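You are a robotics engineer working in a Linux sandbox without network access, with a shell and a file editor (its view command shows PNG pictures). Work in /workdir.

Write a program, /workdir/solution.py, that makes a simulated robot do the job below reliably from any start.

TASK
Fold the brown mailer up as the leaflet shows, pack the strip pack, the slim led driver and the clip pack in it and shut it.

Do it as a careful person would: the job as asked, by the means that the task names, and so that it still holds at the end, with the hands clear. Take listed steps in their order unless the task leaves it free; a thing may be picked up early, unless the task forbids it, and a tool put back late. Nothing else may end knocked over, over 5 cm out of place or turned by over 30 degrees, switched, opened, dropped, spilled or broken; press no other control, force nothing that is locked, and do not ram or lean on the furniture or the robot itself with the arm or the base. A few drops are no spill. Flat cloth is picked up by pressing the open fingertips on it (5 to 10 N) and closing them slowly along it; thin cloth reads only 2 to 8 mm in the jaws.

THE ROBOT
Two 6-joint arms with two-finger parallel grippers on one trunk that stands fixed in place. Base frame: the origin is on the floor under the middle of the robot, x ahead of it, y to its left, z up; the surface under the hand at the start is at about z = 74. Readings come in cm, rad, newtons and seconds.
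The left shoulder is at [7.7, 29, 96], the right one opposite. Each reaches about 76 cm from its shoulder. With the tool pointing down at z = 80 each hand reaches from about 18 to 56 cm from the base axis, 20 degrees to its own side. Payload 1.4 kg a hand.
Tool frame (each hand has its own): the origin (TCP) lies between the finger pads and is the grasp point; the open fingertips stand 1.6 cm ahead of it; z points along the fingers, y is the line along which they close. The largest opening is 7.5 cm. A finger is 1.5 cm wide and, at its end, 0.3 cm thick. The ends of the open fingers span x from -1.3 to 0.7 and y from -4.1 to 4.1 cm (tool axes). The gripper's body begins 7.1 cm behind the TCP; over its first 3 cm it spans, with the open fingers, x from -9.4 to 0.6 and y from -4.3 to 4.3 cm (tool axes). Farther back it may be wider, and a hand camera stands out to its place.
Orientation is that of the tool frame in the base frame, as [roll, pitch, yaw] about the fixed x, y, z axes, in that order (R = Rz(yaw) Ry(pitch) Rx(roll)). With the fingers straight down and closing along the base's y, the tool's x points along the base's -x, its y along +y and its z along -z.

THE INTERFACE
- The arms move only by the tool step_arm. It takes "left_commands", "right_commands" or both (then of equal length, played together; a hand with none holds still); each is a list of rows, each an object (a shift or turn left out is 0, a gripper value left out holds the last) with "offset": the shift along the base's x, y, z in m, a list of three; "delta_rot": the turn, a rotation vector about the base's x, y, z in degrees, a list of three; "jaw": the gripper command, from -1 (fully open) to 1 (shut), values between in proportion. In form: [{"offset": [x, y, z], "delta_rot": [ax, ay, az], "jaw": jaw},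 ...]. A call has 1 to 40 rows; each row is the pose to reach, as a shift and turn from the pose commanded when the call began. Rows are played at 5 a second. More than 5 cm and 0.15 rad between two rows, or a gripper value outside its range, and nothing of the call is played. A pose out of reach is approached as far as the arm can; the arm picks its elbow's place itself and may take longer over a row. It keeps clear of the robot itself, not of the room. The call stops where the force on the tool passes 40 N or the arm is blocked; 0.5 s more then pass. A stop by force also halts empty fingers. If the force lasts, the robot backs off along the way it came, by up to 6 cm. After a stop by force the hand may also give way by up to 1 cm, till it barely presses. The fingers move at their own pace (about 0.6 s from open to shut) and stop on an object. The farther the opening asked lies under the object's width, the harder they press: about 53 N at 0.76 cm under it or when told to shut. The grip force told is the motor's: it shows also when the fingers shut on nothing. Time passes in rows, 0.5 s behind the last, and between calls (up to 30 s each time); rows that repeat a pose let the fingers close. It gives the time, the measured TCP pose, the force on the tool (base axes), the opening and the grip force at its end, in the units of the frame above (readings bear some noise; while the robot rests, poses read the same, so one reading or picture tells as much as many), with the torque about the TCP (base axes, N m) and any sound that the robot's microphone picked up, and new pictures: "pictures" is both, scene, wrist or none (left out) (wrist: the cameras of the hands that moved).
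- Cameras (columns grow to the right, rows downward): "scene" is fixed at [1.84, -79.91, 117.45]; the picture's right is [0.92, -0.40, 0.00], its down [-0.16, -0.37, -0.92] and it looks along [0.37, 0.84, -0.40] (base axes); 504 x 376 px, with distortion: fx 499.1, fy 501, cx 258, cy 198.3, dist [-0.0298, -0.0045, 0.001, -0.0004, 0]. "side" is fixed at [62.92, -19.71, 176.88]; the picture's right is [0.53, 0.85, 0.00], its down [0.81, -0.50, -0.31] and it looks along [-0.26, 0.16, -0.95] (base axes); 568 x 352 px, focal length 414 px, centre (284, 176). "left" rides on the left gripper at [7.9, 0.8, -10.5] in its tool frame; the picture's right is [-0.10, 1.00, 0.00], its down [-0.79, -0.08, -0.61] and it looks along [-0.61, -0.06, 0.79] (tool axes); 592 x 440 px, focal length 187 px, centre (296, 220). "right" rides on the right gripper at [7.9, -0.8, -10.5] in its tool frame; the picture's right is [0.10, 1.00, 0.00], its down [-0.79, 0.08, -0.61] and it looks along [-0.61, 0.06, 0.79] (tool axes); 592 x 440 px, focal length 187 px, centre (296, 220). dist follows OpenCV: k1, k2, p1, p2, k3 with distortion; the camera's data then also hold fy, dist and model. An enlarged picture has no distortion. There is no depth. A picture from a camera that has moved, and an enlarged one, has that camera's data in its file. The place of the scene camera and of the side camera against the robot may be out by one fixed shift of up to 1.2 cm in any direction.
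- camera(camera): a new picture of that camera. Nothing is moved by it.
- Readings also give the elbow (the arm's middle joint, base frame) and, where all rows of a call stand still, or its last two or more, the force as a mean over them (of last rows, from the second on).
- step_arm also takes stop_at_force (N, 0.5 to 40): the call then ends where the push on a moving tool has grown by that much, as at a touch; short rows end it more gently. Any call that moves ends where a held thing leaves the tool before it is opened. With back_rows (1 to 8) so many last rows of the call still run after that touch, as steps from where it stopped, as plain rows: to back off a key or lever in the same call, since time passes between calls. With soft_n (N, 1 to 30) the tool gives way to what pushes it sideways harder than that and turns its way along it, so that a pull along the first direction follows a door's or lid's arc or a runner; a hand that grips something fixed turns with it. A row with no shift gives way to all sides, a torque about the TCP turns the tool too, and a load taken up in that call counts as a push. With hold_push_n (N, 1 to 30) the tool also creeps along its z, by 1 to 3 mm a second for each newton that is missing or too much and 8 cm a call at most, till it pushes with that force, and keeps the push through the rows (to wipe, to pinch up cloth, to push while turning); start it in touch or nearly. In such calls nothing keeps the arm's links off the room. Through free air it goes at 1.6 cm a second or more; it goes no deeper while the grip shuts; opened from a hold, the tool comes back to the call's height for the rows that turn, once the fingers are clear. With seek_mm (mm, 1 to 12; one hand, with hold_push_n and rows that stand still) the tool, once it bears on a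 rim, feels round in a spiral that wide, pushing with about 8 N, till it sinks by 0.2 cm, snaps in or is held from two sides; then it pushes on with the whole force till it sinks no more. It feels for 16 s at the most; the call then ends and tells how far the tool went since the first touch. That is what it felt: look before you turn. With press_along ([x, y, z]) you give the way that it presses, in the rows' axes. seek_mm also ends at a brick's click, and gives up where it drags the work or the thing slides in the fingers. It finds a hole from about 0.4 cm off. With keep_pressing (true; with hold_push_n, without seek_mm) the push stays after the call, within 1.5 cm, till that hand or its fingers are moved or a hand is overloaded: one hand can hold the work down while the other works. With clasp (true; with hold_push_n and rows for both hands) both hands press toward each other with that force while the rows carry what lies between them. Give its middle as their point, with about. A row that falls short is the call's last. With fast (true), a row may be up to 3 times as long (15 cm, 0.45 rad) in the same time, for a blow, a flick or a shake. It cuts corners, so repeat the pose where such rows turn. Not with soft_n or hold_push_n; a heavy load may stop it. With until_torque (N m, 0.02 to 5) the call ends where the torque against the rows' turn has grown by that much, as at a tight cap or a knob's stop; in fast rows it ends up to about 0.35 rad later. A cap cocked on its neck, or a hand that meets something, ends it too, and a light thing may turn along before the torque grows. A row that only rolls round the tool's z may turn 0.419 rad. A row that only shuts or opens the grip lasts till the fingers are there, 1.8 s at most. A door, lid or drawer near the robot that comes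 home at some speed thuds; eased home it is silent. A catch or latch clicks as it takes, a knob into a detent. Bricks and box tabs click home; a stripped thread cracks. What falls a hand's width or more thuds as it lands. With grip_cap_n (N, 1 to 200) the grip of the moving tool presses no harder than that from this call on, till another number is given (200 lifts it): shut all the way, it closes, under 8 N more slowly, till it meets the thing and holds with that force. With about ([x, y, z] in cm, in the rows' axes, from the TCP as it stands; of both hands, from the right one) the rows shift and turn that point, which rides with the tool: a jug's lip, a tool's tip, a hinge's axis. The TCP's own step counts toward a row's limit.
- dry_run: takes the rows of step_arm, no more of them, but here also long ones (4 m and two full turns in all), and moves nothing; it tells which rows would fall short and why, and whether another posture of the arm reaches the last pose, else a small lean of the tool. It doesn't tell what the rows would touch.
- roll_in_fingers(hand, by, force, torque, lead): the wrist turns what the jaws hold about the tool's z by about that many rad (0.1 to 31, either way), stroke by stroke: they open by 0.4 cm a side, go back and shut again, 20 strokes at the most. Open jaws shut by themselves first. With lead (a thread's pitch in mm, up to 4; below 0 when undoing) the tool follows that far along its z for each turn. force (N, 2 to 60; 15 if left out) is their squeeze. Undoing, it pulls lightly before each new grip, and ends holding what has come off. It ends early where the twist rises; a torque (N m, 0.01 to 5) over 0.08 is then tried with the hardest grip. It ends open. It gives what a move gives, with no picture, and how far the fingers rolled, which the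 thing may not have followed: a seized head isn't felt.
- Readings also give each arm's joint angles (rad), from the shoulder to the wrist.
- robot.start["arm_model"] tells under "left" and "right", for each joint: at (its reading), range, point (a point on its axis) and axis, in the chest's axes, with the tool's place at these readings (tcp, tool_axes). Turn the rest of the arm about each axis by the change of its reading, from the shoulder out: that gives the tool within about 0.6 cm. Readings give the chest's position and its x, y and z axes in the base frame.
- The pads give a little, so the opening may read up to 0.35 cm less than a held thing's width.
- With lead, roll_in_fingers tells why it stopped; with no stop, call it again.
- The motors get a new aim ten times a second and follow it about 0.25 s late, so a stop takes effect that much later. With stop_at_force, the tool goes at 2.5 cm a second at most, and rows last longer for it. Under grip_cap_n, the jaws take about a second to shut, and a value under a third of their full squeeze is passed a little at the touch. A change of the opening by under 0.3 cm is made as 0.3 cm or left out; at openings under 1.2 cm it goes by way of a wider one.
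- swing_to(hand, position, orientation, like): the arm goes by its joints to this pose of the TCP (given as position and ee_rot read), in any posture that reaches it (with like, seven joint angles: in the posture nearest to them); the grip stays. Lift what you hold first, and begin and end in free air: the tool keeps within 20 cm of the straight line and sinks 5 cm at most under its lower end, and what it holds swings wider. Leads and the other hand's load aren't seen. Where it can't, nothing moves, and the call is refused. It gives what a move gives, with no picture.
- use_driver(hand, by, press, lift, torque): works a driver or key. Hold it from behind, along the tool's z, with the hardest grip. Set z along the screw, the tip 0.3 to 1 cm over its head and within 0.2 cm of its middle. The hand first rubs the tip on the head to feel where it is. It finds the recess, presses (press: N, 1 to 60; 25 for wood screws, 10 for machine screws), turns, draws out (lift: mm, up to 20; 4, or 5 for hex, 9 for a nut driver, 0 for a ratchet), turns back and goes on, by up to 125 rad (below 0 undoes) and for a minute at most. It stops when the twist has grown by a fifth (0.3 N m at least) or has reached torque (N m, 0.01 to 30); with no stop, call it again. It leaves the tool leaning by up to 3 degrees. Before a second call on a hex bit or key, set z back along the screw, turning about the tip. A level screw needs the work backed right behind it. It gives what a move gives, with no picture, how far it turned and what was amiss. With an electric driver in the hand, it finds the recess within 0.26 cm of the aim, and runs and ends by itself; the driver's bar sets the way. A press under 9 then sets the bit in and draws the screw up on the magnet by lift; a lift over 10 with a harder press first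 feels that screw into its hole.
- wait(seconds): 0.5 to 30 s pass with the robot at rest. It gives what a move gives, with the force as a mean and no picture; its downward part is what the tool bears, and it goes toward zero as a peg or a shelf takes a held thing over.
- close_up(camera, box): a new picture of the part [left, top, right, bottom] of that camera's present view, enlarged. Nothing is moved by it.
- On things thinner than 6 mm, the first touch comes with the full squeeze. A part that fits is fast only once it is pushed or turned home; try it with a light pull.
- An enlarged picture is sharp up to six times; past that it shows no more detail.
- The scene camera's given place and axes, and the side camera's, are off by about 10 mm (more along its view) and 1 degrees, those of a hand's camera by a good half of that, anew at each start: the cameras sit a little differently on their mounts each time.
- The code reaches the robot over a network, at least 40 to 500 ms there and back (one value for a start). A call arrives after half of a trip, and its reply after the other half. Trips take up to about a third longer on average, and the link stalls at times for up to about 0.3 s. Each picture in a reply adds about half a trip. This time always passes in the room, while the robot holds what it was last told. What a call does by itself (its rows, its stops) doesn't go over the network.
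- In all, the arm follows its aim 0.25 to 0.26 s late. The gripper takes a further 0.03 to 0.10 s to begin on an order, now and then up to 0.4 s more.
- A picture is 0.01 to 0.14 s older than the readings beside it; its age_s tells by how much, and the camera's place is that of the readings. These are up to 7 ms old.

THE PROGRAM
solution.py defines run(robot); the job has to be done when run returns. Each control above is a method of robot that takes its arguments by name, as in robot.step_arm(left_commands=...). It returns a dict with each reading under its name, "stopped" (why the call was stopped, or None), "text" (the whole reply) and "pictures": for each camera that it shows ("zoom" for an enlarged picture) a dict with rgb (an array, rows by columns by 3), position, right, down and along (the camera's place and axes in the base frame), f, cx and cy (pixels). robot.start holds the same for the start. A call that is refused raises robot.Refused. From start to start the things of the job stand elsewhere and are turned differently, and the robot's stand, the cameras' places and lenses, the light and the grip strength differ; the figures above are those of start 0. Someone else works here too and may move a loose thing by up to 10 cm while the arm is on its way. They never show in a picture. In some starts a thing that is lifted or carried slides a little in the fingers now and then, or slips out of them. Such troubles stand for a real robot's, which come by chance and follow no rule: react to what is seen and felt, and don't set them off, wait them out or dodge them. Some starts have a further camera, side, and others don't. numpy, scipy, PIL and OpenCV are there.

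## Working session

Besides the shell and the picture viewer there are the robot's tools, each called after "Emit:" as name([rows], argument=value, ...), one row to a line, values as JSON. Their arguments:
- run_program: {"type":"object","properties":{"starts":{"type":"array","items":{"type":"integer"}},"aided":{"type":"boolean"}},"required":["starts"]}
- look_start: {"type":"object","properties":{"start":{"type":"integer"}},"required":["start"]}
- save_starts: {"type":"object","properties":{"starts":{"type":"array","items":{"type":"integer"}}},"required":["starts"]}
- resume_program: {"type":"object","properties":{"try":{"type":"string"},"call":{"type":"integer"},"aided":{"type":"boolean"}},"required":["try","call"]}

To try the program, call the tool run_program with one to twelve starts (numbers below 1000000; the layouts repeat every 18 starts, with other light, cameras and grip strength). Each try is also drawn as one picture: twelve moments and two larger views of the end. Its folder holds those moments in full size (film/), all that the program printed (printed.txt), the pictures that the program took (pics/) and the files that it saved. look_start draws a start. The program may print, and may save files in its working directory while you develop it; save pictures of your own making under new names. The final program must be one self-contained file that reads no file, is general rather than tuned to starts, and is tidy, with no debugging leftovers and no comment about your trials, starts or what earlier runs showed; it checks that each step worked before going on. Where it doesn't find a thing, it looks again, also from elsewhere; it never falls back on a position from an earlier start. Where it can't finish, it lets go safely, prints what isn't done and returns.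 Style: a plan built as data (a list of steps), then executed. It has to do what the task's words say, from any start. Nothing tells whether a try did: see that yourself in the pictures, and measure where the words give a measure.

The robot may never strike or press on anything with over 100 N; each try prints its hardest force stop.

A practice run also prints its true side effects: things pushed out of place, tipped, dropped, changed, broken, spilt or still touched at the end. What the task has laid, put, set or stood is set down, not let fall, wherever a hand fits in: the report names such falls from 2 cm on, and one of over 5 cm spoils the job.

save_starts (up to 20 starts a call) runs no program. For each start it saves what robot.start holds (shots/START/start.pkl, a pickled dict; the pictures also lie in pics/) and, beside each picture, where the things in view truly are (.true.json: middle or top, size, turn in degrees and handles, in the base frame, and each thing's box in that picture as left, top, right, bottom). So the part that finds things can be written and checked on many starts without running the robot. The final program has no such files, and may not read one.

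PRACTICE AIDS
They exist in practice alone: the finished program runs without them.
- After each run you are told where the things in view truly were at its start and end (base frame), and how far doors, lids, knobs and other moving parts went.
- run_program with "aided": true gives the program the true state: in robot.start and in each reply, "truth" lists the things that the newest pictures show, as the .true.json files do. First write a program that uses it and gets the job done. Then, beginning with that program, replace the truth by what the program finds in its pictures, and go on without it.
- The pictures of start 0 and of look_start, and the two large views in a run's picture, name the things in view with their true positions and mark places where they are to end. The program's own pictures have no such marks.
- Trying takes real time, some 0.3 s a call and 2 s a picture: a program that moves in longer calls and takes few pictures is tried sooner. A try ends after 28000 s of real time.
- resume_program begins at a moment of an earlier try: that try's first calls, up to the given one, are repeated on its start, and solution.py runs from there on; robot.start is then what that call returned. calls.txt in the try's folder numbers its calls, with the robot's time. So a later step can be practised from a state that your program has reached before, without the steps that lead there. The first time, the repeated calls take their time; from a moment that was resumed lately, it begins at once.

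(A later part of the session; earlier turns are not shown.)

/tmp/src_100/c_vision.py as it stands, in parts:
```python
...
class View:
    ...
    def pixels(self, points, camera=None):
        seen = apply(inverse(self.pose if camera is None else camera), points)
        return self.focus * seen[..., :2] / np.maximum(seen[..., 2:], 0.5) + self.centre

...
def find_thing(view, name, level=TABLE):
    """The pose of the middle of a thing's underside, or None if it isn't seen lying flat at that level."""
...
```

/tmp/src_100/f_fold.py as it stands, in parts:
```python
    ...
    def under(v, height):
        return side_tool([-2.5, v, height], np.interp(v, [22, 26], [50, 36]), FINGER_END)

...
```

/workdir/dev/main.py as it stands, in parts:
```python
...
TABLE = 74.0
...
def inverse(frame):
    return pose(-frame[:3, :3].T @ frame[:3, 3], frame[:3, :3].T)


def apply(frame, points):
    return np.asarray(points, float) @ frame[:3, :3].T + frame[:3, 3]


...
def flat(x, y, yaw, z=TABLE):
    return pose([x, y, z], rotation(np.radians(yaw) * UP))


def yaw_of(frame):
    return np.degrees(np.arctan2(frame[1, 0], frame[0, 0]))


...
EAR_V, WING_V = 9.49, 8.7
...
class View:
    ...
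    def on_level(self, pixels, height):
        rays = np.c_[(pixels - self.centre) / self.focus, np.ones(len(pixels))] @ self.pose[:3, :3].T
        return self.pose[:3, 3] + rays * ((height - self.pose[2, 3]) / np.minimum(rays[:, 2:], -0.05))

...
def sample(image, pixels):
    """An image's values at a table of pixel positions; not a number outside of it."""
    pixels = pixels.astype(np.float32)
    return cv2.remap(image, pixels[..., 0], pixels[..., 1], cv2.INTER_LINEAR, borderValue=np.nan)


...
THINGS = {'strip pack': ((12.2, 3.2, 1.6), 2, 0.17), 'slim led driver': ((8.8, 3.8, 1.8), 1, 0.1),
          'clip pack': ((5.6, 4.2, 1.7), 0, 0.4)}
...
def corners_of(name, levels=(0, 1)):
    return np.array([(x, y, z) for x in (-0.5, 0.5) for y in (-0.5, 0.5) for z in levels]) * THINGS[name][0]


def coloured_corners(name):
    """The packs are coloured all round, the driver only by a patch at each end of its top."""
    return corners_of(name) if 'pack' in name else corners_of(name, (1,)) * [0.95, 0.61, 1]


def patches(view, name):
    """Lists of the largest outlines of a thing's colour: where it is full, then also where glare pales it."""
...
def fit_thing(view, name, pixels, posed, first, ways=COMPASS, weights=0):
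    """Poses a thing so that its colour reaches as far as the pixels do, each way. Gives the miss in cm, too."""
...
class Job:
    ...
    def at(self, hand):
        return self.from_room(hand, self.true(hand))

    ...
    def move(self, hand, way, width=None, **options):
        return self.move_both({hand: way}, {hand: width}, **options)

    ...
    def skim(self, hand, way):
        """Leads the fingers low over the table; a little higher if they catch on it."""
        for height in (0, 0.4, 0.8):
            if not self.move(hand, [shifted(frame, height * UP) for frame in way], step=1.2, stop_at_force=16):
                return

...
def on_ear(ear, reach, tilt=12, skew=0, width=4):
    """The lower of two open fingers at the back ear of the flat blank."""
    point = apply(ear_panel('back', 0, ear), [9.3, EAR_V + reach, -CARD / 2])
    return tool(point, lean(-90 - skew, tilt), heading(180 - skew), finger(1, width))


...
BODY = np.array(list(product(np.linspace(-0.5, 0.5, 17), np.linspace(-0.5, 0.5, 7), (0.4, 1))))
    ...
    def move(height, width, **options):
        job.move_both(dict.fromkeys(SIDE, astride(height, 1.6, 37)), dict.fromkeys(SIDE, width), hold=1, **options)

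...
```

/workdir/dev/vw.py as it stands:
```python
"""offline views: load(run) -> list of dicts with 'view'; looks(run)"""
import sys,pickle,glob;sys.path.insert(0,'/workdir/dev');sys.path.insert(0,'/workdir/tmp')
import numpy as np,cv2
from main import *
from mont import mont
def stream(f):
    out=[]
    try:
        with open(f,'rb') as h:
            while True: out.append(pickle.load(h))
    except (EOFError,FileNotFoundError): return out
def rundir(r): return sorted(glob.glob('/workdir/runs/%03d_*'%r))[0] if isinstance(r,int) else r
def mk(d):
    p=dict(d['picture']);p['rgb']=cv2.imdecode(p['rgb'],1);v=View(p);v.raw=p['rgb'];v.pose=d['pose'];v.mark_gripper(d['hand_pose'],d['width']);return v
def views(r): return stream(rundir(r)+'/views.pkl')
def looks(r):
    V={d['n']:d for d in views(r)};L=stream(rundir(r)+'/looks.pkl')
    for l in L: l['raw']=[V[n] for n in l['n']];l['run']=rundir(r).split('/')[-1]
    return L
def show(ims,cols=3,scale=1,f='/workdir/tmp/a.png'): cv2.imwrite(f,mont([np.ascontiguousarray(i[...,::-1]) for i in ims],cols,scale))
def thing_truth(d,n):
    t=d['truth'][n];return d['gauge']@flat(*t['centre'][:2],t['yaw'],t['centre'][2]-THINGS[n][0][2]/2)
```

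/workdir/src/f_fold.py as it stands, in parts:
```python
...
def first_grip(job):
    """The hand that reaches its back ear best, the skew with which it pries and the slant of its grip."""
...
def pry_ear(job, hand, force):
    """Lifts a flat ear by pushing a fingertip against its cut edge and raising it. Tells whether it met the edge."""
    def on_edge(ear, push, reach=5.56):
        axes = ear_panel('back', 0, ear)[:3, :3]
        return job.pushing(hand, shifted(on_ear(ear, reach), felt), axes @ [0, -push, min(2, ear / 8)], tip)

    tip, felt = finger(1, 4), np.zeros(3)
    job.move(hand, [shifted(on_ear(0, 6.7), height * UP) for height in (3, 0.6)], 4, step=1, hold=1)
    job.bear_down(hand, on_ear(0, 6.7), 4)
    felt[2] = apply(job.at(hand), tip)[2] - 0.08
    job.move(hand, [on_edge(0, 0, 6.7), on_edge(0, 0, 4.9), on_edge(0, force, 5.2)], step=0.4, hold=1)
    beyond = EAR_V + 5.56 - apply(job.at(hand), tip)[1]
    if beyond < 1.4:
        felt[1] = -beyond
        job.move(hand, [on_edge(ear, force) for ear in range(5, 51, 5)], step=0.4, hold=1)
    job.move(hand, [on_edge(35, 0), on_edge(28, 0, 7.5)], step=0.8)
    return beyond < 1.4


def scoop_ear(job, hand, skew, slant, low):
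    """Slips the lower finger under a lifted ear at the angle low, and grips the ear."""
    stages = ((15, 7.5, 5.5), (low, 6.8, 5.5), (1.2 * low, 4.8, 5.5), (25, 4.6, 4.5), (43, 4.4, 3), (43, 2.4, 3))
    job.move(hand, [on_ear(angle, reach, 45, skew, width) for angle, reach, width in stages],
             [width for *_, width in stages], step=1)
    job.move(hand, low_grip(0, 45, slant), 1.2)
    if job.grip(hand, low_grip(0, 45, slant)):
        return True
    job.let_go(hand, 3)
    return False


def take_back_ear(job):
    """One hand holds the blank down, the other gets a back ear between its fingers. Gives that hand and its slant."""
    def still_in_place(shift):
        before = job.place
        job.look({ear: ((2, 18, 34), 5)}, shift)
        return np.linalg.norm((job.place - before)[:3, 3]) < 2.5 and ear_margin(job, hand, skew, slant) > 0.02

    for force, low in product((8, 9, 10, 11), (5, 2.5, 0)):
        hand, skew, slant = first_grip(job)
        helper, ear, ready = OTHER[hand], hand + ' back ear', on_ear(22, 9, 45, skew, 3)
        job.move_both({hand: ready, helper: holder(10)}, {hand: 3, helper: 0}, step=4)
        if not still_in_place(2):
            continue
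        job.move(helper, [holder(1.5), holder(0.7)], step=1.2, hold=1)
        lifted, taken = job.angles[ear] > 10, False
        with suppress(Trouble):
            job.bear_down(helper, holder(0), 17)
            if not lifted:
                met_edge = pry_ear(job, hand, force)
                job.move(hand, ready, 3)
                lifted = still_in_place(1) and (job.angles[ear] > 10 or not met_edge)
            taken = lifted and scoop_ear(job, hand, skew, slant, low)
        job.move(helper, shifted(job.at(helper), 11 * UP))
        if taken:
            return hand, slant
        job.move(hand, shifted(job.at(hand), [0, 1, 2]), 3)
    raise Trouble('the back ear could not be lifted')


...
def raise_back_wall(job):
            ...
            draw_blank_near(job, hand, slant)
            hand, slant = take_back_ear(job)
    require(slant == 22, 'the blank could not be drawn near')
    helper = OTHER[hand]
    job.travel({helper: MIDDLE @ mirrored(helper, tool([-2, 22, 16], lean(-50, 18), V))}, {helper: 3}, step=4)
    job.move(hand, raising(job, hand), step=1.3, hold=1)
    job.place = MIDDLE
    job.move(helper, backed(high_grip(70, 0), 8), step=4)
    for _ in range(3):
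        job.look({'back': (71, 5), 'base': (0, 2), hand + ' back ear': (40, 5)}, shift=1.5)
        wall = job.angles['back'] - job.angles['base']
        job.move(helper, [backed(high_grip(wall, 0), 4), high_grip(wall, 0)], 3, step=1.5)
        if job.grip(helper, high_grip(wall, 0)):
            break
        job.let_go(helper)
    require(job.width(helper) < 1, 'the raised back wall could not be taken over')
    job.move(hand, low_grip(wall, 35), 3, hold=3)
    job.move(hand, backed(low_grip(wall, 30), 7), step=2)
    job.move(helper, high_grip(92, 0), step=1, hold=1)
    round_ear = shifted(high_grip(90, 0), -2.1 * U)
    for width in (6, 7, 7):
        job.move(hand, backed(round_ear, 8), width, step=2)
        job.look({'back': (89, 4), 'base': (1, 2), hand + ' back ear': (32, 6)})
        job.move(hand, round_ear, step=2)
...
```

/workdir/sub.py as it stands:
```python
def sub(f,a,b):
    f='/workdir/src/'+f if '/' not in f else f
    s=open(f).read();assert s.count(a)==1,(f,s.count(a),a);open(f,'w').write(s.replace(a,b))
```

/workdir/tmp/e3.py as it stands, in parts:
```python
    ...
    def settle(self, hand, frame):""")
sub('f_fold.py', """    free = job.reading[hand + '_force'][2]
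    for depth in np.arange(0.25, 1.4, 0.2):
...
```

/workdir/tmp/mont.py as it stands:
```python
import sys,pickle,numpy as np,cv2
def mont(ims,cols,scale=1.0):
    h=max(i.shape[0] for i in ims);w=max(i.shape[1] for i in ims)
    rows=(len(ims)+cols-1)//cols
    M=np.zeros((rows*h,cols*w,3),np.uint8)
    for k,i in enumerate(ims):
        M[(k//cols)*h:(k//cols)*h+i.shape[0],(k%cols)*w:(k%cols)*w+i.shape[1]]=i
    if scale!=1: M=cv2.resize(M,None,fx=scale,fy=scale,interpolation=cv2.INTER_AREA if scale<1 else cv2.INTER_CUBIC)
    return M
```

```bash
cd /workdir && sed -n 215,325p src/c_vision.py; cat > tmp/t43.py <<'E'
import sys;sys.path.insert(0,'/workdir/dev')
from vw import *
V=[d for d in views('/workdir/runs/103_start65') if d['title'].startswith('set the slim') and 'pick' in d['where']]
ims=[]
for d in V:
    v=mk(d); T=thing_truth(d,'slim led driver'); p=find_thing(v,'slim led driver')
    print(d['n'],d['where'],None if p is None else (np.round((p-T)[:3,3],2),round(yaw_of(p)-yaw_of(T),1)))
    c=v.pixels(T[:3,3][None])[0].astype(int)
    ims.append(cv2.resize(v.raw[max(0,c[1]-70):c[1]+70,c[0]-90:c[0]+90],(540,420),interpolation=cv2.INTER_CUBIC))
show(ims[-2:],2)
E
python3 tmp/t43.py
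```

```text
        best = max(best, (score / np.abs(template).sum() / len(views), *grid[row + 36, column + 36, :2], yaw))
    return flat(*best[1:]), best[0]


def find_fingertips(view, hand_pose, width):
    """The pixels of both fingertips, or None if they don't stand out."""
    found = []
    for sign in (-1, 1):
        corner = np.add(FINGER_CORNER, width / 2 * V) * [1, sign, 1]
        tip, root = view.pixels(apply(hand_pose, [corner, corner + [0, 0.2 * sign, -2.5]]))
        along = (root - tip) / 100
        across = along[::-1] * [-1, 1]
        patch = tip + np.arange(-110, 176)[:, None, None] * along + np.arange(-110, 110)[:, None] * across
        image = sample(view.light, patch)
        dark, light = np.percentile(image[-48:], 8), np.median(image[:95])
        if not light > 1.6 * dark + 10:
            return None
        _, labels = cv2.connectedComponents((image < (dark + light) / 2).astype(np.uint8))
        rows, columns = np.nonzero(labels == np.bincount(labels[-1][labels[-1] > 0], minlength=1).argmax())
        near = (rows > rows.min() + 4) & (rows < rows.min() + 12)
        if rows.min() == 0 or not near.any():
            return None
        found.append(patch[rows.min(), round(columns[near].mean())])
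    return np.array(found)


# Length, width and height; the colour channel that stands out on the thing, and by how much.
THINGS = {'strip pack': ((12.2, 3.2, 1.6), 2, 0.17), 'slim led driver': ((8.8, 3.8, 1.8), 1, 0.1),
          'clip pack': ((5.6, 4.2, 1.7), 0, 0.4)}
COMPASS = np.array([heading(azimuth)[:2] for azimuth in range(180, 540, 15)])


def corners_of(name, levels=(0, 1)):
    return np.array([(x, y, z) for x in (-0.5, 0.5) for y in (-0.5, 0.5) for z in levels]) * THINGS[name][0]


def coloured_corners(name):
    """The packs are coloured all round, the driver only by a patch at each end of its top."""
    return corners_of(name) if 'pack' in name else corners_of(name, (1,)) * [0.95, 0.61, 1]


def patches(view, name):
    """Lists of the largest outlines of a thing's colour: where it is full, then also where glare pales it."""
    _, channel, full = THINGS[name]
    rgb = cv2.GaussianBlur(view.rgb, (0, 0), 0.6)
    lead = (rgb[..., channel] - np.delete(rgb, channel, 2).max(2)) / (view.light + 15)
    for least in (full, 0.6 * full, 0.35 * full):
        outlines, _ = cv2.findContours((lead > least).astype(np.uint8), cv2.RETR_EXTERNAL, cv2.CHAIN_APPROX_NONE)
        yield sorted((outline[:, 0].astype(float) for outline in outlines if len(outline) > 7), key=len)[-20:]


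def fit_thing(view, name, pixels, posed, first, ways=COMPASS, weights=0):
    """Poses a thing so that its colour reaches as far as the pixels do, each way. Gives the miss in cm, too."""
    def misses(state):
        reach = (view.pixels(apply(posed(state), coloured_corners(name))) @ ways.T).max(0)
        return np.r_[reach - (pixels @ ways.T).max(0) - 0.2, weights * state]

    fit = least_squares(misses, first, loss='soft_l1', x_scale='jac')
    scale = np.linalg.norm(posed(fit.x)[:3, 3] - view.pose[:3, 3]) / view.focus
    return scale * np.sqrt(np.mean(fit.fun[:len(ways)] ** 2)), fit.x


def find_thing(view, name, level=TABLE):
    """The pose of the middle of a thing's underside, or None if it isn't seen lying flat at that level."""
    size, best, least = np.ptp(coloured_corners(name), axis=0), None, 0.22
    for outlines in patches(view, name):
        for pair in combinations_with_replacement(outlines, 2):
            pixels = np.concatenate(pair)
            top = view.on_level(pixels, level + THINGS[name][0][2])
            middle, sides, yaw = cv2.minAreaRect(top[:, :2].astype(np.float32))
            if 0.8 < max(sides) / size[0] < 1.7 and 0.6 < min(sides) / size[1] < 2.2:
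                for turn in (0, 90):
                    miss, state = fit_thing(view, name, pixels, lambda at: flat(*at, level), [*middle, yaw + turn])
                    if miss < least and np.linalg.norm(state[:2] - view.pose[:2, 3]) < 36:
                        best, least = flat(*state, level), miss
        if best is not None:
            return best
    return None


def find_slide(view, name, hand_pose, held):
    """How far a thing has slid and turned between the fingers, from its end that faces the camera."""
    def posed(state):
        return hand_pose @ slid(held, *state)

    fits = [fit_thing(view, name, pixels, posed, [0, 0], COMPASS[:13], np.array([1, 0.3]))
            for outlines in patches(view, name) for pixels in outlines if len(pixels) > 50]
    miss, state = min(fits, key=lambda fit: fit[0] + 0.04 * abs(fit[1][0]), default=(np.inf, None))
    return state if miss < 0.25 else None


def slid(held, shift, turn):
    """A thing's pose in the tool's frame, after it slid along the table and turned between the fingertips."""
    thing = inverse(held)
    return hinge(np.array([0, 0, 1]), V, turn) @ shifted(thing, shift * np.cross(V, thing[:3, 2]))


def bare_table(view, points, besides):
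    """Which of the points are seen to be bare table, apart from the body with the given corners."""
    colour, own = np.ptp(view.rgb, axis=2), np.zeros_like(view.light)
    cv2.fillConvexPoly(own, cv2.convexHull(view.pixels(besides).round().astype(np.int32)), 1)
    own = cv2.dilate(own, np.ones((15, 15)))
    light, colour, gripper, own = (sample(image, view.pixels(points)) for image in (view.light, colour, view.gripper, own))
    usual = np.median(light[(gripper == 0) & (own == 0) & (colour < 0.2 * light)])
    return (own > 0) | (gripper == 0) & (np.abs(light - usual) < 0.35 * usual) & (colour < 0.2 * usual)

Traceback (most recent call last):
  File "/workdir/tmp/t43.py", line 10, in <module>
    show(ims[-2:],2)
    ~~~~^^^^^^^^^^^^
  File "/workdir/dev/vw.py", line 20, in show
    def show(ims,cols=3,scale=1,f='/workdir/tmp/a.png'): cv2.imwrite(f,mont([np.ascontiguousarray(i[...,::-1]) for i in ims],cols,scale))
                                                                       ~~~~^^^^^^^^^^^^^^^^^^^^^^^^^^^^^^^^^^^^^^^^^^^^^^^^^^^^^^^^^^^^^
  File "/workdir/tmp/mont.py", line 3, in mont
    h=max(i.shape[0] for i in ims);w=max(i.shape[1] for i in ims)
ValueError: max() iterable argument is empty
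```

View /workdir/tmp/a.png

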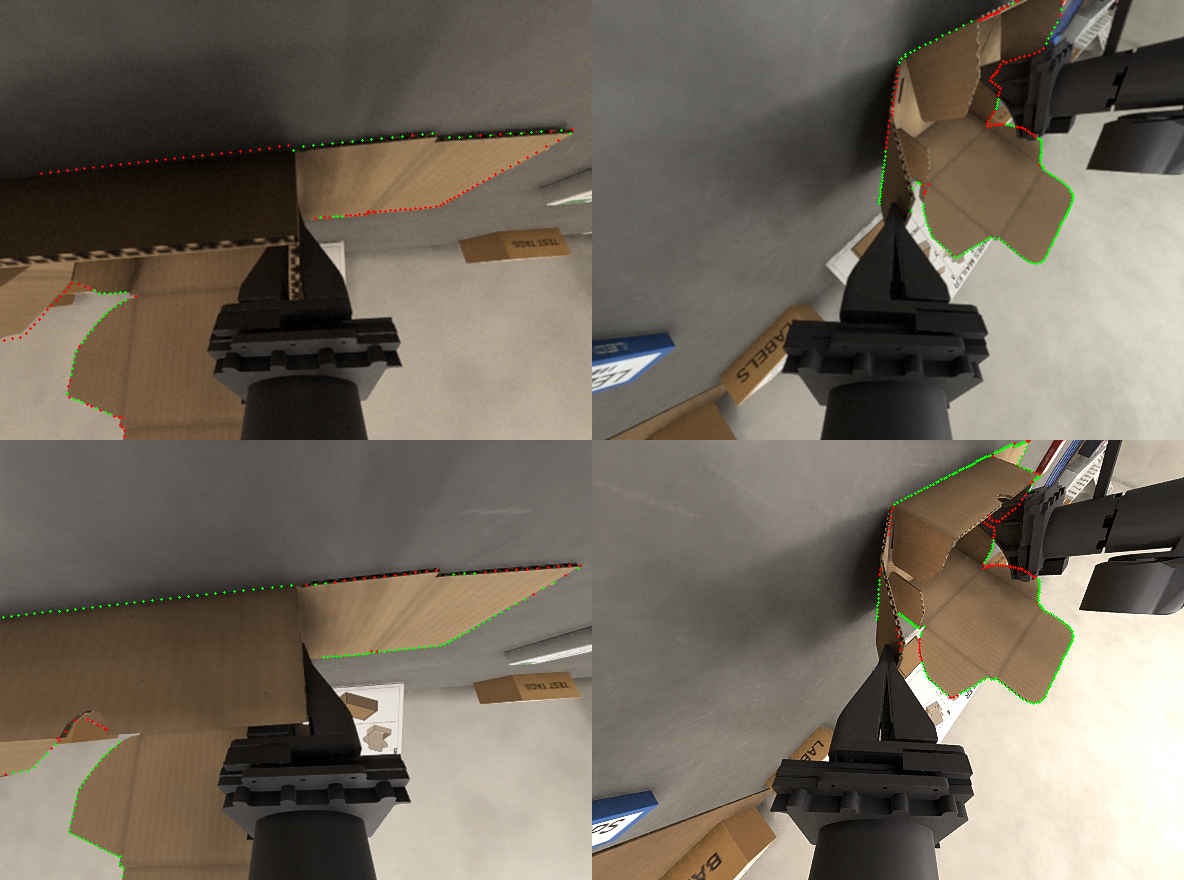

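```bash
cd /workdir && sed -i "s/ and 'pick' in d\['where'\]/ and d['n'] in (78,88,98,108,118,128)/" tmp/t43.py && python3 tmp/t43.py
```

```text
78 h_view:2008 None
88 h_view:2008 None
98 h_view:2008 None
108 h_view:2008 None
118 h_view:2008 None
128 h_view:2008 (array([ 0.23, -0.04,  0.  ]), np.float64(-0.9))
```

View /workdir/tmp/a.png

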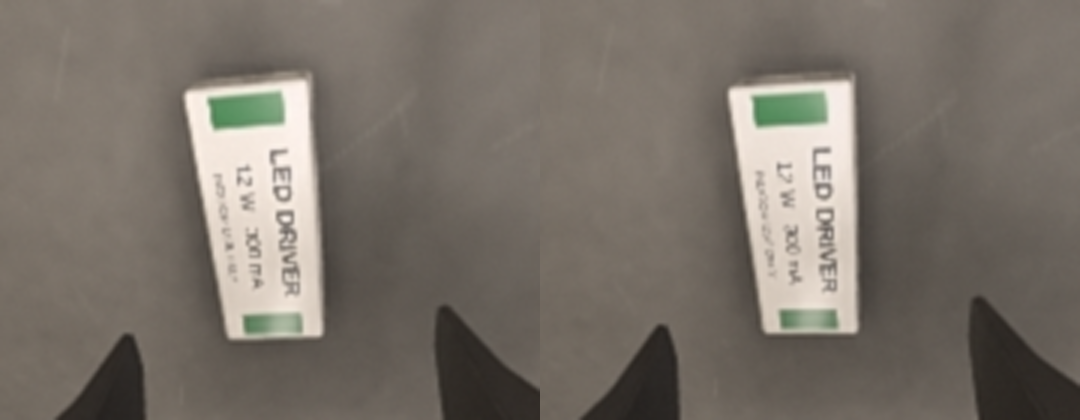

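```bash
cd /workdir && cat > tmp/t44.py <<'E'
import sys;sys.path.insert(0,'/workdir/dev')
from vw import *
name='slim led driver'
V=[d for d in views('/workdir/runs/103_start65') if d['n'] in (78,88,98,108,118,128)]
for d in V:
    v=mk(d); T=thing_truth(d,name); size=np.ptp(coloured_corners(name), axis=0)
    c=v.pixels(apply(T,[[-3.6,0,1.8],[3.6,0,1.8]]))
    rgb = cv2.GaussianBlur(v.rgb, (0, 0), 0.6)
    lead = (rgb[..., 1] - np.delete(rgb, 1, 2).max(2)) / (v.light + 15)
    if d['n']==78:
        for p in c.round().astype(int): print((lead[p[1]-4:p[1]+5,p[0]-13:p[0]+14]*100).round().astype(int))
    for k,outlines in enumerate(patches(v,name)):
        near=[o for o in outlines if np.linalg.norm(o.mean(0)-c,axis=1).min()<20]
        print(d['n'],k,len(outlines),[len(o) for o in near],end=' ')
        for pair in combinations_with_replacement(near,2):
            pixels=np.concatenate(pair); top=v.on_level(pixels,TABLE+1.8)
            middle, sides, yaw = cv2.minAreaRect(top[:, :2].astype(np.float32))
            if 0.8 < max(sides) / size[0] < 1.7:
                print(np.round(sides,1),round(min(fit_thing(v, name, pixels, lambda at: flat(*at, TABLE), [*middle, yaw + turn])[0] for turn in (0,90)),2),end=' ')
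        print()
E
python3 tmp/t44.py
```

```text
[[23 27 28 27 26 26 25 25 24 23 21 20 20 19 18 17 16 15 14 13 12 10  7  2
  -4 -7 -8]
 [23 27 28 27 27 27 26 26 24 23 23 22 22 20 20 18 17 16 15 13 12 11  8  2
  -4 -7 -8]
 [23 28 29 28 28 27 27 26 25 24 24 23 22 21 20 19 18 17 15 14 13 11  8  2
  -4 -7 -8]
 [23 28 29 29 28 27 27 26 25 25 24 24 23 22 21 19 18 17 16 15 13 11  8  2
  -4 -7 -8]
 [21 27 28 28 27 26 26 26 25 24 24 23 22 21 20 19 18 17 16 14 13 11  8  2
  -4 -7 -8]
 [15 22 22 22 21 20 20 20 19 19 18 17 16 16 15 14 13 12 12 10  8  7  4  0
  -4 -7 -8]
 [ 5  7  8  8  7  7  7  6  6  6  6  5  5  5  4  4  3  3  2  2  1  0 -1 -3
  -5 -7 -8]
 [-2 -1 -1 -1 -2 -2 -2 -2 -2 -2 -2 -2 -2 -2 -2 -3 -3 -3 -3 -3 -4 -4 -5 -5
  -6 -7 -7]
 [-4 -4 -4 -4 -5 -5 -5 -5 -5 -5 -5 -5 -5 -5 -5 -5 -5 -6 -6 -6 -6 -6 -6 -7
  -7 -7 -7]]
[[-3 -3 -2 -2 -2 -2 -2 -2 -2 -3 -3 -3 -3 -3 -3 -3 -3 -3 -2 -2 -2 -2 -3 -3
  -3 -3 -4]
 [-3 -2  1  2  3  2  1  0  0  0 -1 -1 -1 -1 -1 -1 -1  0  0  0  0 -1 -3 -3
  -3 -3 -4]
 [-3 -1  4  9  9  8  6  4  3  2  2  2  1  1  2  3  3  5  5  6  5  1 -2 -3
  -4 -4 -4]
 [-2  0  6 12 12 10  8  6  5  4  3  3  3  3  4  5  7  9 11 12 10  3 -1 -3
  -3 -4 -4]
 [-3  0  6 12 12 10  8  6  4  3  3  3  3  3  4  5  7  9 12 14 12  4 -1 -3
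  -3 -4 -4]
 [-3  0  6 12 12 10  7  6  4  3  3  3  3  4  4  6  8 10 12 13 12  5 -1 -3
  -3 -3 -4]
 [-3 -1  5 11 10  9  7  5  3  3  2  2  3  3  4  6  8 10 12 13 11  5 -1 -3
  -3 -3 -4]
 [-3 -2  2  6  6  5  4  3  2  1  1  1  1  2  3  4  6  7  9  9  9  3 -2 -3
  -4 -4 -4]
 [-3 -2  0  1  1  1  0  0 -1 -1 -1  0  0  0  1  1  2  2  3  3  3  0 -2 -3
  -4 -4 -4]]
78 0 4 [9, 9, 55] [2.  8.1] 0.68 [2.  8.2] 0.59 
78 1 4 [15, 15, 59] [2.2 8.2] 0.58 [2.2 8.3] 0.48 
78 2 5 [19, 20, 62] [2.2 8.3] 0.43 [2.2 8.3] 0.49 
88 0 3 [12, 57] [2.1 8.2] 0.53 
88 1 4 [13, 18, 60] [2.2 8.2] 0.59 [2.2 8.2] 0.44 
88 2 4 [18, 22, 62] [2.2 8.4] 0.48 [2.2 8.4] 0.38 
98 0 2 [16, 58] [2.1 8.2] 0.51 
98 1 3 [11, 21, 61] [2.2 8.2] 0.6 [2.2 8.3] 0.44 
98 2 4 [17, 26, 64] [2.2 8.4] 0.49 [2.2 8.4] 0.33 
108 0 2 [12, 52] [1.9 8.2] 0.66 
108 1 4 [13, 18, 58] [2.2 8.2] 0.49 [2.2 8.3] 0.55 
108 2 6 [16, 20, 60] [2.2 8.3] 0.44 [2.2 8.3] 0.47 
118 0 2 [18, 59] [2.2 8.2] 0.49 
118 1 2 [23, 62] [2.2 8.3] 0.39 
118 2 5 [11, 30, 63] [2.3 8.2] 0.6 [2.3 8.4] 0.3 
128 0 3 [12, 56] [2.1 8.2] 0.52 
128 1 5 [12, 17, 61] [2.2 8.2] 0.56 [2.2 8.3] 0.43 
128 2 4 [44, 62] [2.2 8.4] 0.09 
```

```bash
cd /workdir && nproc && python3 - <<'E'
from sub import sub
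sub('c_vision.py','''    """Lists of the largest outlines of a thing's colour: where it is full, then also where glare pales it."""''','''    """Lists of the largest outlines of a thing's colour: where it is full, then also where glare pales or parts it."""''')
sub('c_vision.py','''    for least in (full, 0.6 * full, 0.35 * full):
        outlines, _ = cv2.findContours((lead > least).astype(np.uint8), cv2.RETR_EXTERNAL, cv2.CHAIN_APPROX_NONE)
''','''    for share, gap in ((1, 1), (0.6, 1), (0.35, 1), (0.45, 15)):
        mask = cv2.dilate((lead > share * full).astype(np.uint8), np.ones((gap, gap)))
        outlines, _ = cv2.findContours(mask, cv2.RETR_EXTERNAL, cv2.CHAIN_APPROX_NONE)
''')
sub('c_vision.py','''        mask = cv2.dilate((lead > share * full).astype(np.uint8), np.ones((gap, gap)))
''','''        mask = cv2.morphologyEx((lead > share * full).astype(np.uint8), cv2.MORPH_CLOSE, np.ones((gap, gap)))
''')
E
python3 build.py only; python3 tmp/t43.py
cat > tmp/t45.py <<'E'
import sys;sys.path.insert(0,'/workdir/dev')
from vw import *
import main
from multiprocessing import Pool
from itertools import islice
real=main.patches
def work(r):
    out=[]
    for d in views(r):
        if not d['title'].startswith(('set the','pack the','find the things')): continue
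        v=mk(d)
        for name in THINGS:
            if name not in d['truth']: continue
            T=thing_truth(d,name)
            if T[2,3]>TABLE+.15 or d['truth'][name]['tilt']>3: continue
            pts=apply(T,corners_of(name)); px=v.pixels(pts)
            g=sample(v.gripper,v.pixels(apply(T,BODY*THINGS[name][0]))[None])[0]
            vis=(g==0).all() and (apply(inverse(v.pose),pts)[:,2]>2).all() and np.linalg.norm((T-v.pose)[:2,3])<33
            main.patches=lambda a,b: islice(real(a,b),3)
            p3=find_thing(v,name)
            main.patches=real
            p4=p3 if p3 is not None else find_thing(v,name)
            e=None if p4 is None else float(np.linalg.norm((p4-T)[:2,3]))
            out.append((r[-11:],d['n'],name,bool(vis),p3 is not None,e,round(float(np.linalg.norm((T-v.pose)[:3,3]))),name in d['fresh']))
    return out
R=sorted(glob.glob('/workdir/runs/09[78]_*')+glob.glob('/workdir/runs/103_*'))
with Pool(4) as p: O=sum(p.map(work,R),[])
pickle.dump(O,open('/workdir/tmp/t45.pkl','wb'))
print('visible',sum(o[3] for o in O),'found3',sum(o[3] and o[4] for o in O),'found4',sum(o[3] and o[5] is not None for o in O))
print('new',[o for o in O if not o[4] and o[5] is not None])
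print('wrong',[o for o in O if o[4] and o[5]>1.3])
print('near misses',[o for o in O if o[3] and o[5] is None and o[6]<26])
E
time python3 tmp/t45.py
```

```text
2
78 h_view:2008 (array([0.22, 0.01, 0.  ]), np.float64(-0.3))
88 h_view:2008 (array([ 0.21, -0.01,  0.  ]), np.float64(-0.5))
98 h_view:2008 (array([ 0.23, -0.05,  0.  ]), np.float64(-1.0))
108 h_view:2008 (array([ 0.18, -0.  ,  0.  ]), np.float64(-0.3))
118 h_view:2008 (array([ 0.21, -0.03,  0.  ]), np.float64(-1.3))
128 h_view:2008 (array([ 0.23, -0.04,  0.  ]), np.float64(-0.9))
visible 615 found3 608 found4 613
new [('103_start64', 27, 'slim led driver', False, False, 0.06234728919861979, 34, True), ('103_start64', 31, 'slim led driver', False, False, 0.07749518661304189, 34, True), ('103_start65', 78, 'slim led driver', True, False, 0.22377976148514697, 22, True), ('103_start65', 88, 'slim led driver', True, False, 0.20750404646711926, 22, True), ('103_start65', 98, 'slim led driver', True, False, 0.2315827797127922, 22, True), ('103_start65', 108, 'slim led driver', True, False, 0.18337169538077566, 22, True), ('103_start65', 118, 'slim led driver', True, False, 0.2086330316059065, 22, True)]
wrong []
near misses [('097_start50', 78, 'clip pack', True, False, None, 23, True), ('098_start50', 78, 'clip pack', True, False, None, 23, True)]
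real	6m0.715s
user	11m42.865s
sys	0m1.061s
```

```bash
cd /workdir && grep -nE "^#(7[0-9]|8[0-9]) " runs/098_start50/log.txt | cut -c1-170; cat > tmp/t43.py <<'E'
import sys;sys.path.insert(0,'/workdir/dev')
from vw import *
V=[d for d in views('/workdir/runs/098_start50') if d['n'] in (78,)]
show([mk(d).raw for d in V],1,1.6)
E
python3 tmp/t43.py
```

```text
46:#72 110s survey:1431 L[-11.4 47.9 17.9] lag[-0.2 0.0 -0.1] F[1 1 -1] w7.47 
47:#74 112s survey:1431 L[-18.8 43.0 17.8] lag[0.1 -0.0 -0.2] F[3 3 0] w7.47 
49:#77 117s pick:1545 L[11.5 24.4 6.7] lag[-0.2 -0.0 -0.0] F[-2 -0 1] w7.47 
50:#79 119s pick:1559 L[9.4 23.0 11.5] lag[0.1 0.0 -0.2] F[4 -0 -0] w7.47 
51:#80 121s survey:1431 L[4.2 23.6 17.9] lag[0.1 0.0 -0.1] F[5 -1 0] w7.47 
52:#82 126s survey:1431 L[-11.4 47.9 18.0] lag[-0.1 0.1 0.0] F[-2 -4 -1] w7.47 
53:#84 128s survey:1431 L[-18.7 43.1 17.9] lag[0.1 0.1 -0.1] F[1 2 2] w7.47 
55:#87 133s pick:1545 L[12.1 24.9 6.8] lag[-0.1 -0.0 0.1] F[-1 0 1] w7.47 
56:#89 134s pick:1549 L[12.9 28.1 3.9] lag[-0.1 0.1 0.2] F[-3 -0 2] w7.47 
```

View /workdir/tmp/a.png

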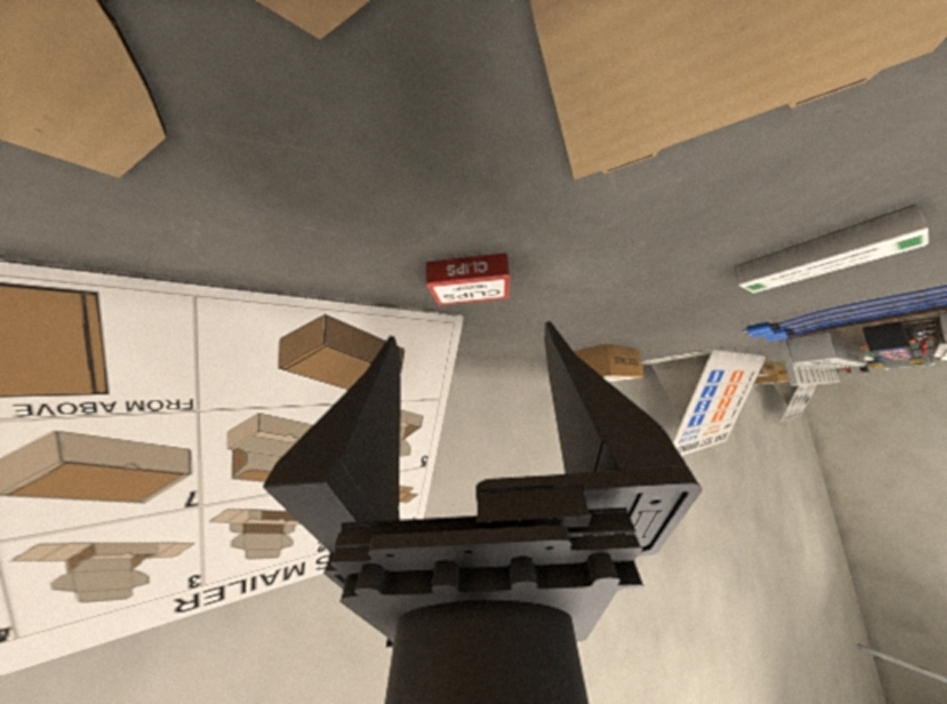

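```bash
cd /workdir && python3 - <<'E'
from sub import sub
sub('c_vision.py','''            if 0.8 < max(sides) / size[0] < 1.7 and 0.6 < min(sides) / size[1] < 2.2:''','''            if 0.8 * size[0] < max(sides) < size[0] + 6.5 and 0.6 < min(sides) / size[1] < 2.2:''')
sub('f_fold.py','''    job.move(hand, [on_edge(0, 0, 6.7), on_edge(0, 0, 4.9), on_edge(0, force, 5.2)], step=0.4, hold=1)
    beyond = EAR_V + 5.56 - apply(job.at(hand), tip)[1]
    if beyond < 1.4:
''','''    for _ in range(3):
        job.move(hand, [on_edge(0, 0, 6.7), on_edge(0, 0, 4.9), on_edge(0, force, 5.2)], step=0.4, hold=1)
        beyond = EAR_V + 5.56 - apply(job.at(hand), tip)[1]
        if beyond > -0.25:
            break
        felt[2] += 0.12  # the fingertip sticks on the table
    if beyond < 1.4:
''')
sub('f_fold.py','''    stages = ((15, 7.5, 5.5), (low, 6.8, 5.5), (1.2 * low, 4.8, 5.5), (25, 4.6, 4.5), (43, 4.4, 3), (43, 2.4, 3))
    job.move(hand, [on_ear(angle, reach, 45, skew, width) for angle, reach, width in stages],
             [width for *_, width in stages], step=1)
''','''    def under(ear, reach, width=5.5):
        return on_ear(ear, reach, 45, skew, width)

    job.move(hand, under(15, 7.5), 5.5, step=1)
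    job.skim(hand, [under(low, 6.8), under(1.2 * low, 4.8)])
    job.move(hand, [under(25, 4.6, 4.5), under(43, 4.4, 3), under(43, 2.4, 3)], [4.5, 3, 3], step=1)
''')
sub('f_fold.py','''    for force, low in product((8, 9, 10, 11), (5, 2.5, 0)):
        hand, skew, slant = first_grip(job)
''','''    lows = cycle((5, 2.5, 0))
    for force in np.linspace(8, 11, 12):
        hand, skew, slant = first_grip(job)
''')
sub('f_fold.py','''scoop_ear(job, hand, skew, slant, low)
        job.move''','''scoop_ear(job, hand, skew, slant, next(lows))
        job.move''')
E
head -30 src/a_geometry.py
```

```text
"""Folds a roll-end mailer from its flat blank, packs three things in it and shuts it.

Lengths are in cm and angles in degrees, joint angles and rotation vectors in rad. A pose is a
4 x 4 matrix. The mailer's frame lies on the table under the middle of its floor, with u toward
the lid, v to the left and z up. Poses and forces of the hands are written in that frame as for
the left hand, and are mirrored for the right one.
"""
import re
from contextlib import suppress
from itertools import combinations_with_replacement, compress, islice, product

import cv2
import numpy as np
from scipy.optimize import least_squares
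from scipy.spatial.transform import Rotation

TABLE = 74.0
TRUNK = np.array([14, 41, 86])  # the front upper corner of the slab that bears the arms
SIDE = {'left': 1, 'right': -1}
OTHER = {'left': 'right', 'right': 'left'}
U, V, UP = np.eye(3)


class Trouble(Exception):
    """A step did not work."""


# ---------------------------------------------------------------------------------- geometry

def sin(degrees):
```

```bash
cd /workdir && sed -i 's/compress, islice, product/compress, cycle, islice, product/' src/a_geometry.py && python3 build.py until=crease_the_back_wall && python3 - <<'E'
import sys;sys.path.insert(0,'/workdir/dev')
from vw import *
for d in views('/workdir/runs/098_start50'):
    if d['n']==78:
        p=find_thing(mk(d),'clip pack');T=thing_truth(d,'clip pack');print(None if p is None else ((p-T)[:3,3],yaw_of(p)-yaw_of(T)))
E
grep "===.*raise the back" runs/098_start57/log.txt runs/097_start48/log.txt
```

```text
None
runs/098_start57/log.txt:=== call 74, 105 s: raise the back wall
runs/097_start48/log.txt:=== call 99, 185 s: raise the back wall
```

Emit:
resume_program(try="103_start68", call=89, aided=true)

```text
start 68: the program ran to its end; ended at 290 s after 59 calls; force stops 0; side effects: mailer right back ear is still touched; mailer left back ear is still touched; picture: runs/104_start68/film.png
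truly, at the start (base frame, cm): brown mailer middle [27.1, -4.2, 74.1], turned -122.0 degrees; strip pack middle [50.0, -34.3, 74.8], turned 107.0 degrees; brown mailer inside top [27.5, -4.4, 74.3], turned -122.0 degrees; slim led driver middle [42.5, 33.1, 74.9], turned 119.0 degrees; clip pack middle [54.2, 13.9, 74.8], turned -51.0 degrees; brown mailer left inner wall middle [37.9, 13.2, 74.1], turned to 0.0 degrees (shut 90.0, open 0.0); brown mailer left wall top middle [36.0, 10.1, 74.1], turned to 0.0 degrees (shut 90.0, open 0.0); brown mailer left outer wall middle [34.1, 7.0, 74.1], turned to -0.0 degrees (shut 90.0, open 0.0); brown mailer left front ear middle [25.8, 10.9, 74.1], turned to -0.0 degrees (shut 90.0, open 0.0); brown mailer back wall middle [35.0, -9.1, 74.1], turned to -0.0 degrees (shut 90.0, open 0.0); brown mailer right back ear middle [28.5, -19.3, 74.1], turned to 0.0 degrees (shut 90.0, open 0.0); brown mailer lid middle [42.7, -13.9, 74.1], turned to -0.0 degrees (shut 90.0, open 0.0); brown mailer right outer wall middle [20.2, -15.4, 74.1], turned to -0.0 degrees (shut 90.0, open 0.0); brown mailer right lid wing middle [36.9, -23.4, 74.1], turned to 0.0 degrees (shut 90.0, open 0.0); brown mailer left back ear middle [41.3, 1.3, 74.1], turned to 0.0 degrees (shut 90.0, open 0.0); brown mailer right wall top middle [18.2, -18.6, 74.1], turned to 0.0 degrees (shut 90.0, open 0.0)
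truly, at the end (base frame, cm): brown mailer middle [37.8, 1.1, 74.3], turned -93.0 degrees; strip pack middle [42.1, -38.6, 74.8], turned -180.0 degrees; brown mailer inside top [38.2, 1.1, 74.5], turned -93.0 degrees; slim led driver middle [39.5, 35.4, 74.9], turned 180.0 degrees; clip pack middle [39.5, 42.6, 74.8], turned 1.0 degrees; brown mailer right back ear middle [43.0, -11.3, 77.7], turned to -0.5 degrees (shut 90.0, open 0.0); brown mailer left back ear middle [44.3, 12.9, 77.6], turned to 0.7 degrees (shut 90.0, open 0.0); brown mailer left outer wall middle [38.5, 14.3, 74.3], turned to 0.6 degrees (shut 90.0, open 0.0); brown mailer right outer wall middle [37.0, -12.1, 74.4], turned to -0.1 degrees (shut 90.0, open 0.0); brown mailer right lid wing middle [42.9, -10.3, 87.0], turned to 0.2 degrees (shut 90.0, open 0.0); brown mailer left lid wing middle [44.2, 12.0, 86.8], turned to 0.1 degrees (shut 90.0, open 0.0); brown mailer left wall top middle [38.7, 18.0, 74.3], turned to -0.0 degrees (shut 90.0, open 0.0); brown mailer right wall top middle [36.8, -15.8, 74.4], turned to -0.0 degrees (shut 90.0, open 0.0); brown mailer left inner wall middle [38.9, 21.6, 74.3], turned to -0.0 degrees (shut 90.0, open 0.0); brown mailer right inner wall middle [36.6, -19.4, 74.4], turned to -0.0 degrees (shut 90.0, open 0.0); brown mailer back wall middle [43.6, 0.8, 77.8], turned to 89.5 degrees (shut 90.0, open 0.0)
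truly, parts that move: brown mailer left inner wall turns from 90 (shut) to 0 (open) degrees: 0 at the start, 0 to 0 on the way, -0 at the end; brown mailer left wall top turns from 90 (shut) to 0 (open) degrees: 0 at the start, 0 to 0 on the way, -0 at the end; brown mailer left outer wall turns from 90 (shut) to 0 (open) degrees: -0 at the start, -0 to 0.7 on the way, 0.6 at the end; brown mailer left front ear turns from 90 (shut) to 0 (open) degrees: -0 at the start, -0 to -0 on the way, -0 at the end; brown mailer back wall turns from 90 (shut) to 0 (open) degrees: -0 at the start, -0 to 89.5 on the way, 89.5 at the end; brown mailer right back ear turns from 90 (shut) to 0 (open) degrees: 0 at the start, -0.6 to 49.9 on the way, -0.5 at the end; brown mailer lid turns from 90 (shut) to 0 (open) degrees: -0 at the start, -0.1 to -0 on the way, -0.1 at the end; brown mailer right outer wall turns from 90 (shut) to 0 (open) degrees: -0 at the start, -0.1 to 0.1 on the way, -0.1 at the end
```

```bash
cd /workdir && cut -c1-200 runs/104_start68/log.txt | head -50
```

```text
resumed 169.8_42.6_43.39_93.5_43.28_-38.68_93.66.pkl off [0.00 0.00 -0.02 -0.01 0.00 0.00 -0.03]
#90 175s take_back_ear:1112 R[8.7 17.0 4.4] lag[-0.0 -0.0 -0.0] F[-0 0 1] w3.03 L[7.9 3.1 10.2] lag[-0.1 0.1 0.2] F[-5 1 -1] w0.00 
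  LOOK still_in_place:1105 0.5s err[0.10 0.03 -0.11] Rbe 0/0 
#93 180s take_back_ear:1115 L[7.9 3.1 1.0] lag[-0.1 0.1 0.3] F[-0 -0 2] w0.00 
#94 181s bear_down:762 L[7.8 3.1 0.4] lag[-0.2 0.1 0.7] F[-5 2 12] w0.00 
#95 182s bear_down:762 L[7.8 3.2 0.3] lag[-0.2 0.2 0.8] F[-4 1 17] w0.00 
#96 184s bear_down:762 L[7.8 3.2 0.3] lag[-0.2 0.2 0.9] F[-8 1 20] w0.00 
#97 187s pry_ear:1070 R[9.2 14.1 1.1] lag[-0.1 -0.1 0.1] F[0 1 2] w4.03 
#98 188s bear_down:762 R[9.2 14.1 0.3] lag[-0.1 -0.1 0.1] F[2 1 6] w4.00 
#99 192s pry_ear:1074 R[9.1 13.7 0.2] lag[-1.2 3.9 -0.8] F[2 11 19] w4.11g4 
#100 198s pry_ear:1074 R[9.3 12.7 0.3] lag[-1.0 2.8 -0.8] F[1 7 6] w4.07g3 
#101 202s pry_ear:1081 R[9.5 10.6 4.6] lag[-0.8 2.0 -0.5] F[1 7 4] w4.07g2 box[0.3 0.2 0.1] Rbe=50
#102 205s pry_ear:1082 R[9.4 13.4 3.9] lag[0.0 0.0 -0.1] F[1 -1 0] w4.03 box[0.3 0.2 0.1] Rbe=22
#103 207s take_back_ear:1121 R[8.9 17.1 4.4] lag[0.1 0.1 -0.1] F[-2 -0 2] w3.03 box[0.3 0.2 0.1] 
  LOOK still_in_place:1105 0.4s err[0.06 0.04 -0.32] Rbe 19/22 
#106 211s scoop_ear:1091 R[8.3 15.3 3.9] lag[0.0 0.2 -0.0] F[-3 2 2] w5.51 
#107 213s scoop_ear:1092/skim:755 R[8.2 12.7 2.3] lag[-0.0 0.0 -0.1] F[-1 0 1] w5.51 
#108 215s scoop_ear:1093 R[8.8 11.2 2.4] lag[0.1 0.7 -0.3] F[4 8 8] w3.03g1 Rbe=44
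#109 217s scoop_ear:1094 R[9.1 11.2 1.3] lag[0.1 0.2 -0.3] F[3 1 -3] w1.07 box[0.0 0.3 -0.9] Rbe=36
#110 219s scoop_ear:1095/grip:740 R[9.1 10.9 1.6] lag[0.1 -0.1 -0.0] F[0 -0 -1] w0.22 box[0.0 0.3 -1.0] Rbe=45
#111 221s take_back_ear:1124 L[7.8 3.2 11.0] lag[-0.1 -0.1 -0.3] F[-0 0 -2] w0.00 box[0.0 0.3 -0.9] 
   !! #112 step_arm ["right hand out of reach, approached as far as the arm can: row 1 (row 1: the arm would meet the robot's body; short by 0.3 cm and 0.052 rad)"]
#113 224s draw_blank_near:1134 R[11.0 6.6 2.0] lag[-0.1 0.0 0.2] F[-1 2 2] w0.22 box[-0.8 1.4 16.9] back=4
#114 225s draw_blank_near:1136 R[9.0 11.3 1.3] lag[-0.0 0.0 0.1] F[-3 -1 2] w0.22 back=1 Rbe=33
#115 226s draw_blank_near:1137/let_go:749 R[9.0 11.2 1.4] lag[0.0 -0.0 0.0] F[0 0 -1] w2.52 Rbe=24
#116 228s draw_blank_near:1137/let_go:750 R[10.2 16.9 5.2] lag[0.0 -0.1 0.1] F[1 -0 -2] w2.52 box[-0.2 0.3 -0.6] 
  LOOK draw_blank_near:1138 0.2s err[0.10 0.22 -0.38] Rbe 24/24 
#119 231s take_back_ear:1112 R[9.3 16.8 4.5] lag[-0.0 -0.0 0.0] F[0 0 -3] w3.00 L[7.9 3.0 9.8] lag[-0.1 0.0 -0.2] F[3 -4 0] w0.00 
  LOOK still_in_place:1105 0.4s err[0.05 0.04 -0.40] Rbe 22/24 
#122 236s take_back_ear:1115 L[8.0 2.9 0.8] lag[-0.0 -0.1 0.1] F[0 -0 1] w0.00 
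#123 238s bear_down:762 L[7.9 3.0 0.3] lag[-0.1 0.0 0.6] F[-6 2 15] w0.00 
#124 239s bear_down:762 L[7.9 3.1 0.3] lag[-0.1 0.1 0.7] F[-7 3 18] w0.00 
#125 240s bear_down:762 L[7.9 3.1 0.2] lag[-0.1 0.1 0.9] F[-6 -0 21] w0.00 
#126 242s scoop_ear:1091 R[9.3 14.8 4.1] lag[-0.0 -0.0 0.2] F[0 0 1] w5.51 
#127 244s scoop_ear:1092/skim:755 R[9.2 12.3 2.7] lag[-0.1 0.0 0.2] F[-2 0 2] w5.51 
#128 246s scoop_ear:1093 R[9.2 10.4 2.9] lag[-0.1 0.2 0.1] F[0 2 1] w3.00 Rbe=45
#129 248s scoop_ear:1094 R[9.0 11.1 1.6] lag[0.0 0.2 0.0] F[-2 0 2] w1.22 Rbe=38
#130 250s scoop_ear:1095/grip:740 R[9.1 11.1 1.7] lag[0.1 0.2 0.1] F[-1 -0 1] w0.22 Rbe=45
#131 252s take_back_ear:1124 L[8.0 3.0 11.2] lag[0.1 -0.1 -0.0] F[0 1 -2] w0.00 
#132 254s raise_back_wall:1150 L[2.5 26.2 16.0] lag[-0.1 0.0 -0.0] F[4 0 1] w3.00 
#133 258s raise_back_wall:1151 R[17.4 3.8 3.6] lag[-0.6 -0.2 0.1] F[2 -0 2] w0.22 box[9.7 6.0 10.5] back=71 Rbe=37
#134 266s raise_back_wall:1153 L[9.1 17.2 9.1] lag[-0.0 0.0 0.1] F[-4 -0 1] w3.00 box[-0.0 0.7 -3.6] 
  LOOK raise_back_wall:1155 0.1s err[-0.03 -0.01 -0.27] back 71/71 base 1/0 Rbe 40/38 
#137 269s raise_back_wall:1157 L[7.2 11.6 3.8] lag[-0.0 0.0 0.1] F[0 0 0] w3.00 
#138 271s raise_back_wall:1158/grip:740 L[7.1 11.6 3.7] lag[-0.0 -0.0 0.1] F[-1 -0 1] w0.22 
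#139 273s raise_back_wall:1162 R[5.9 11.2 3.6] lag[0.1 0.0 0.2] F[-3 0 2] w3.00 Rbe=26
#140 274s raise_back_wall:1163 R[3.9 16.9 6.9] lag[0.0 -0.0 -0.1] F[-1 -1 -1] w3.00 
#141 276s raise_back_wall:1164 L[5.7 11.6 4.0] lag[-0.1 -0.0 0.1] F[3 1 -1] w0.22 box[-0.3 -0.1 -0.5] back=90
#142 282s raise_back_wall:1167 R[3.7 17.0 9.6] lag[-0.1 -0.1 0.0] F[-0 -0 -2] w5.99 box[-0.3 -0.1 -0.5] 
  LOOK raise_back_wall:1168 0.2s err[-0.09 -0.09 0.03] back 90/90 base 0/1 Rbe 32/26 
```

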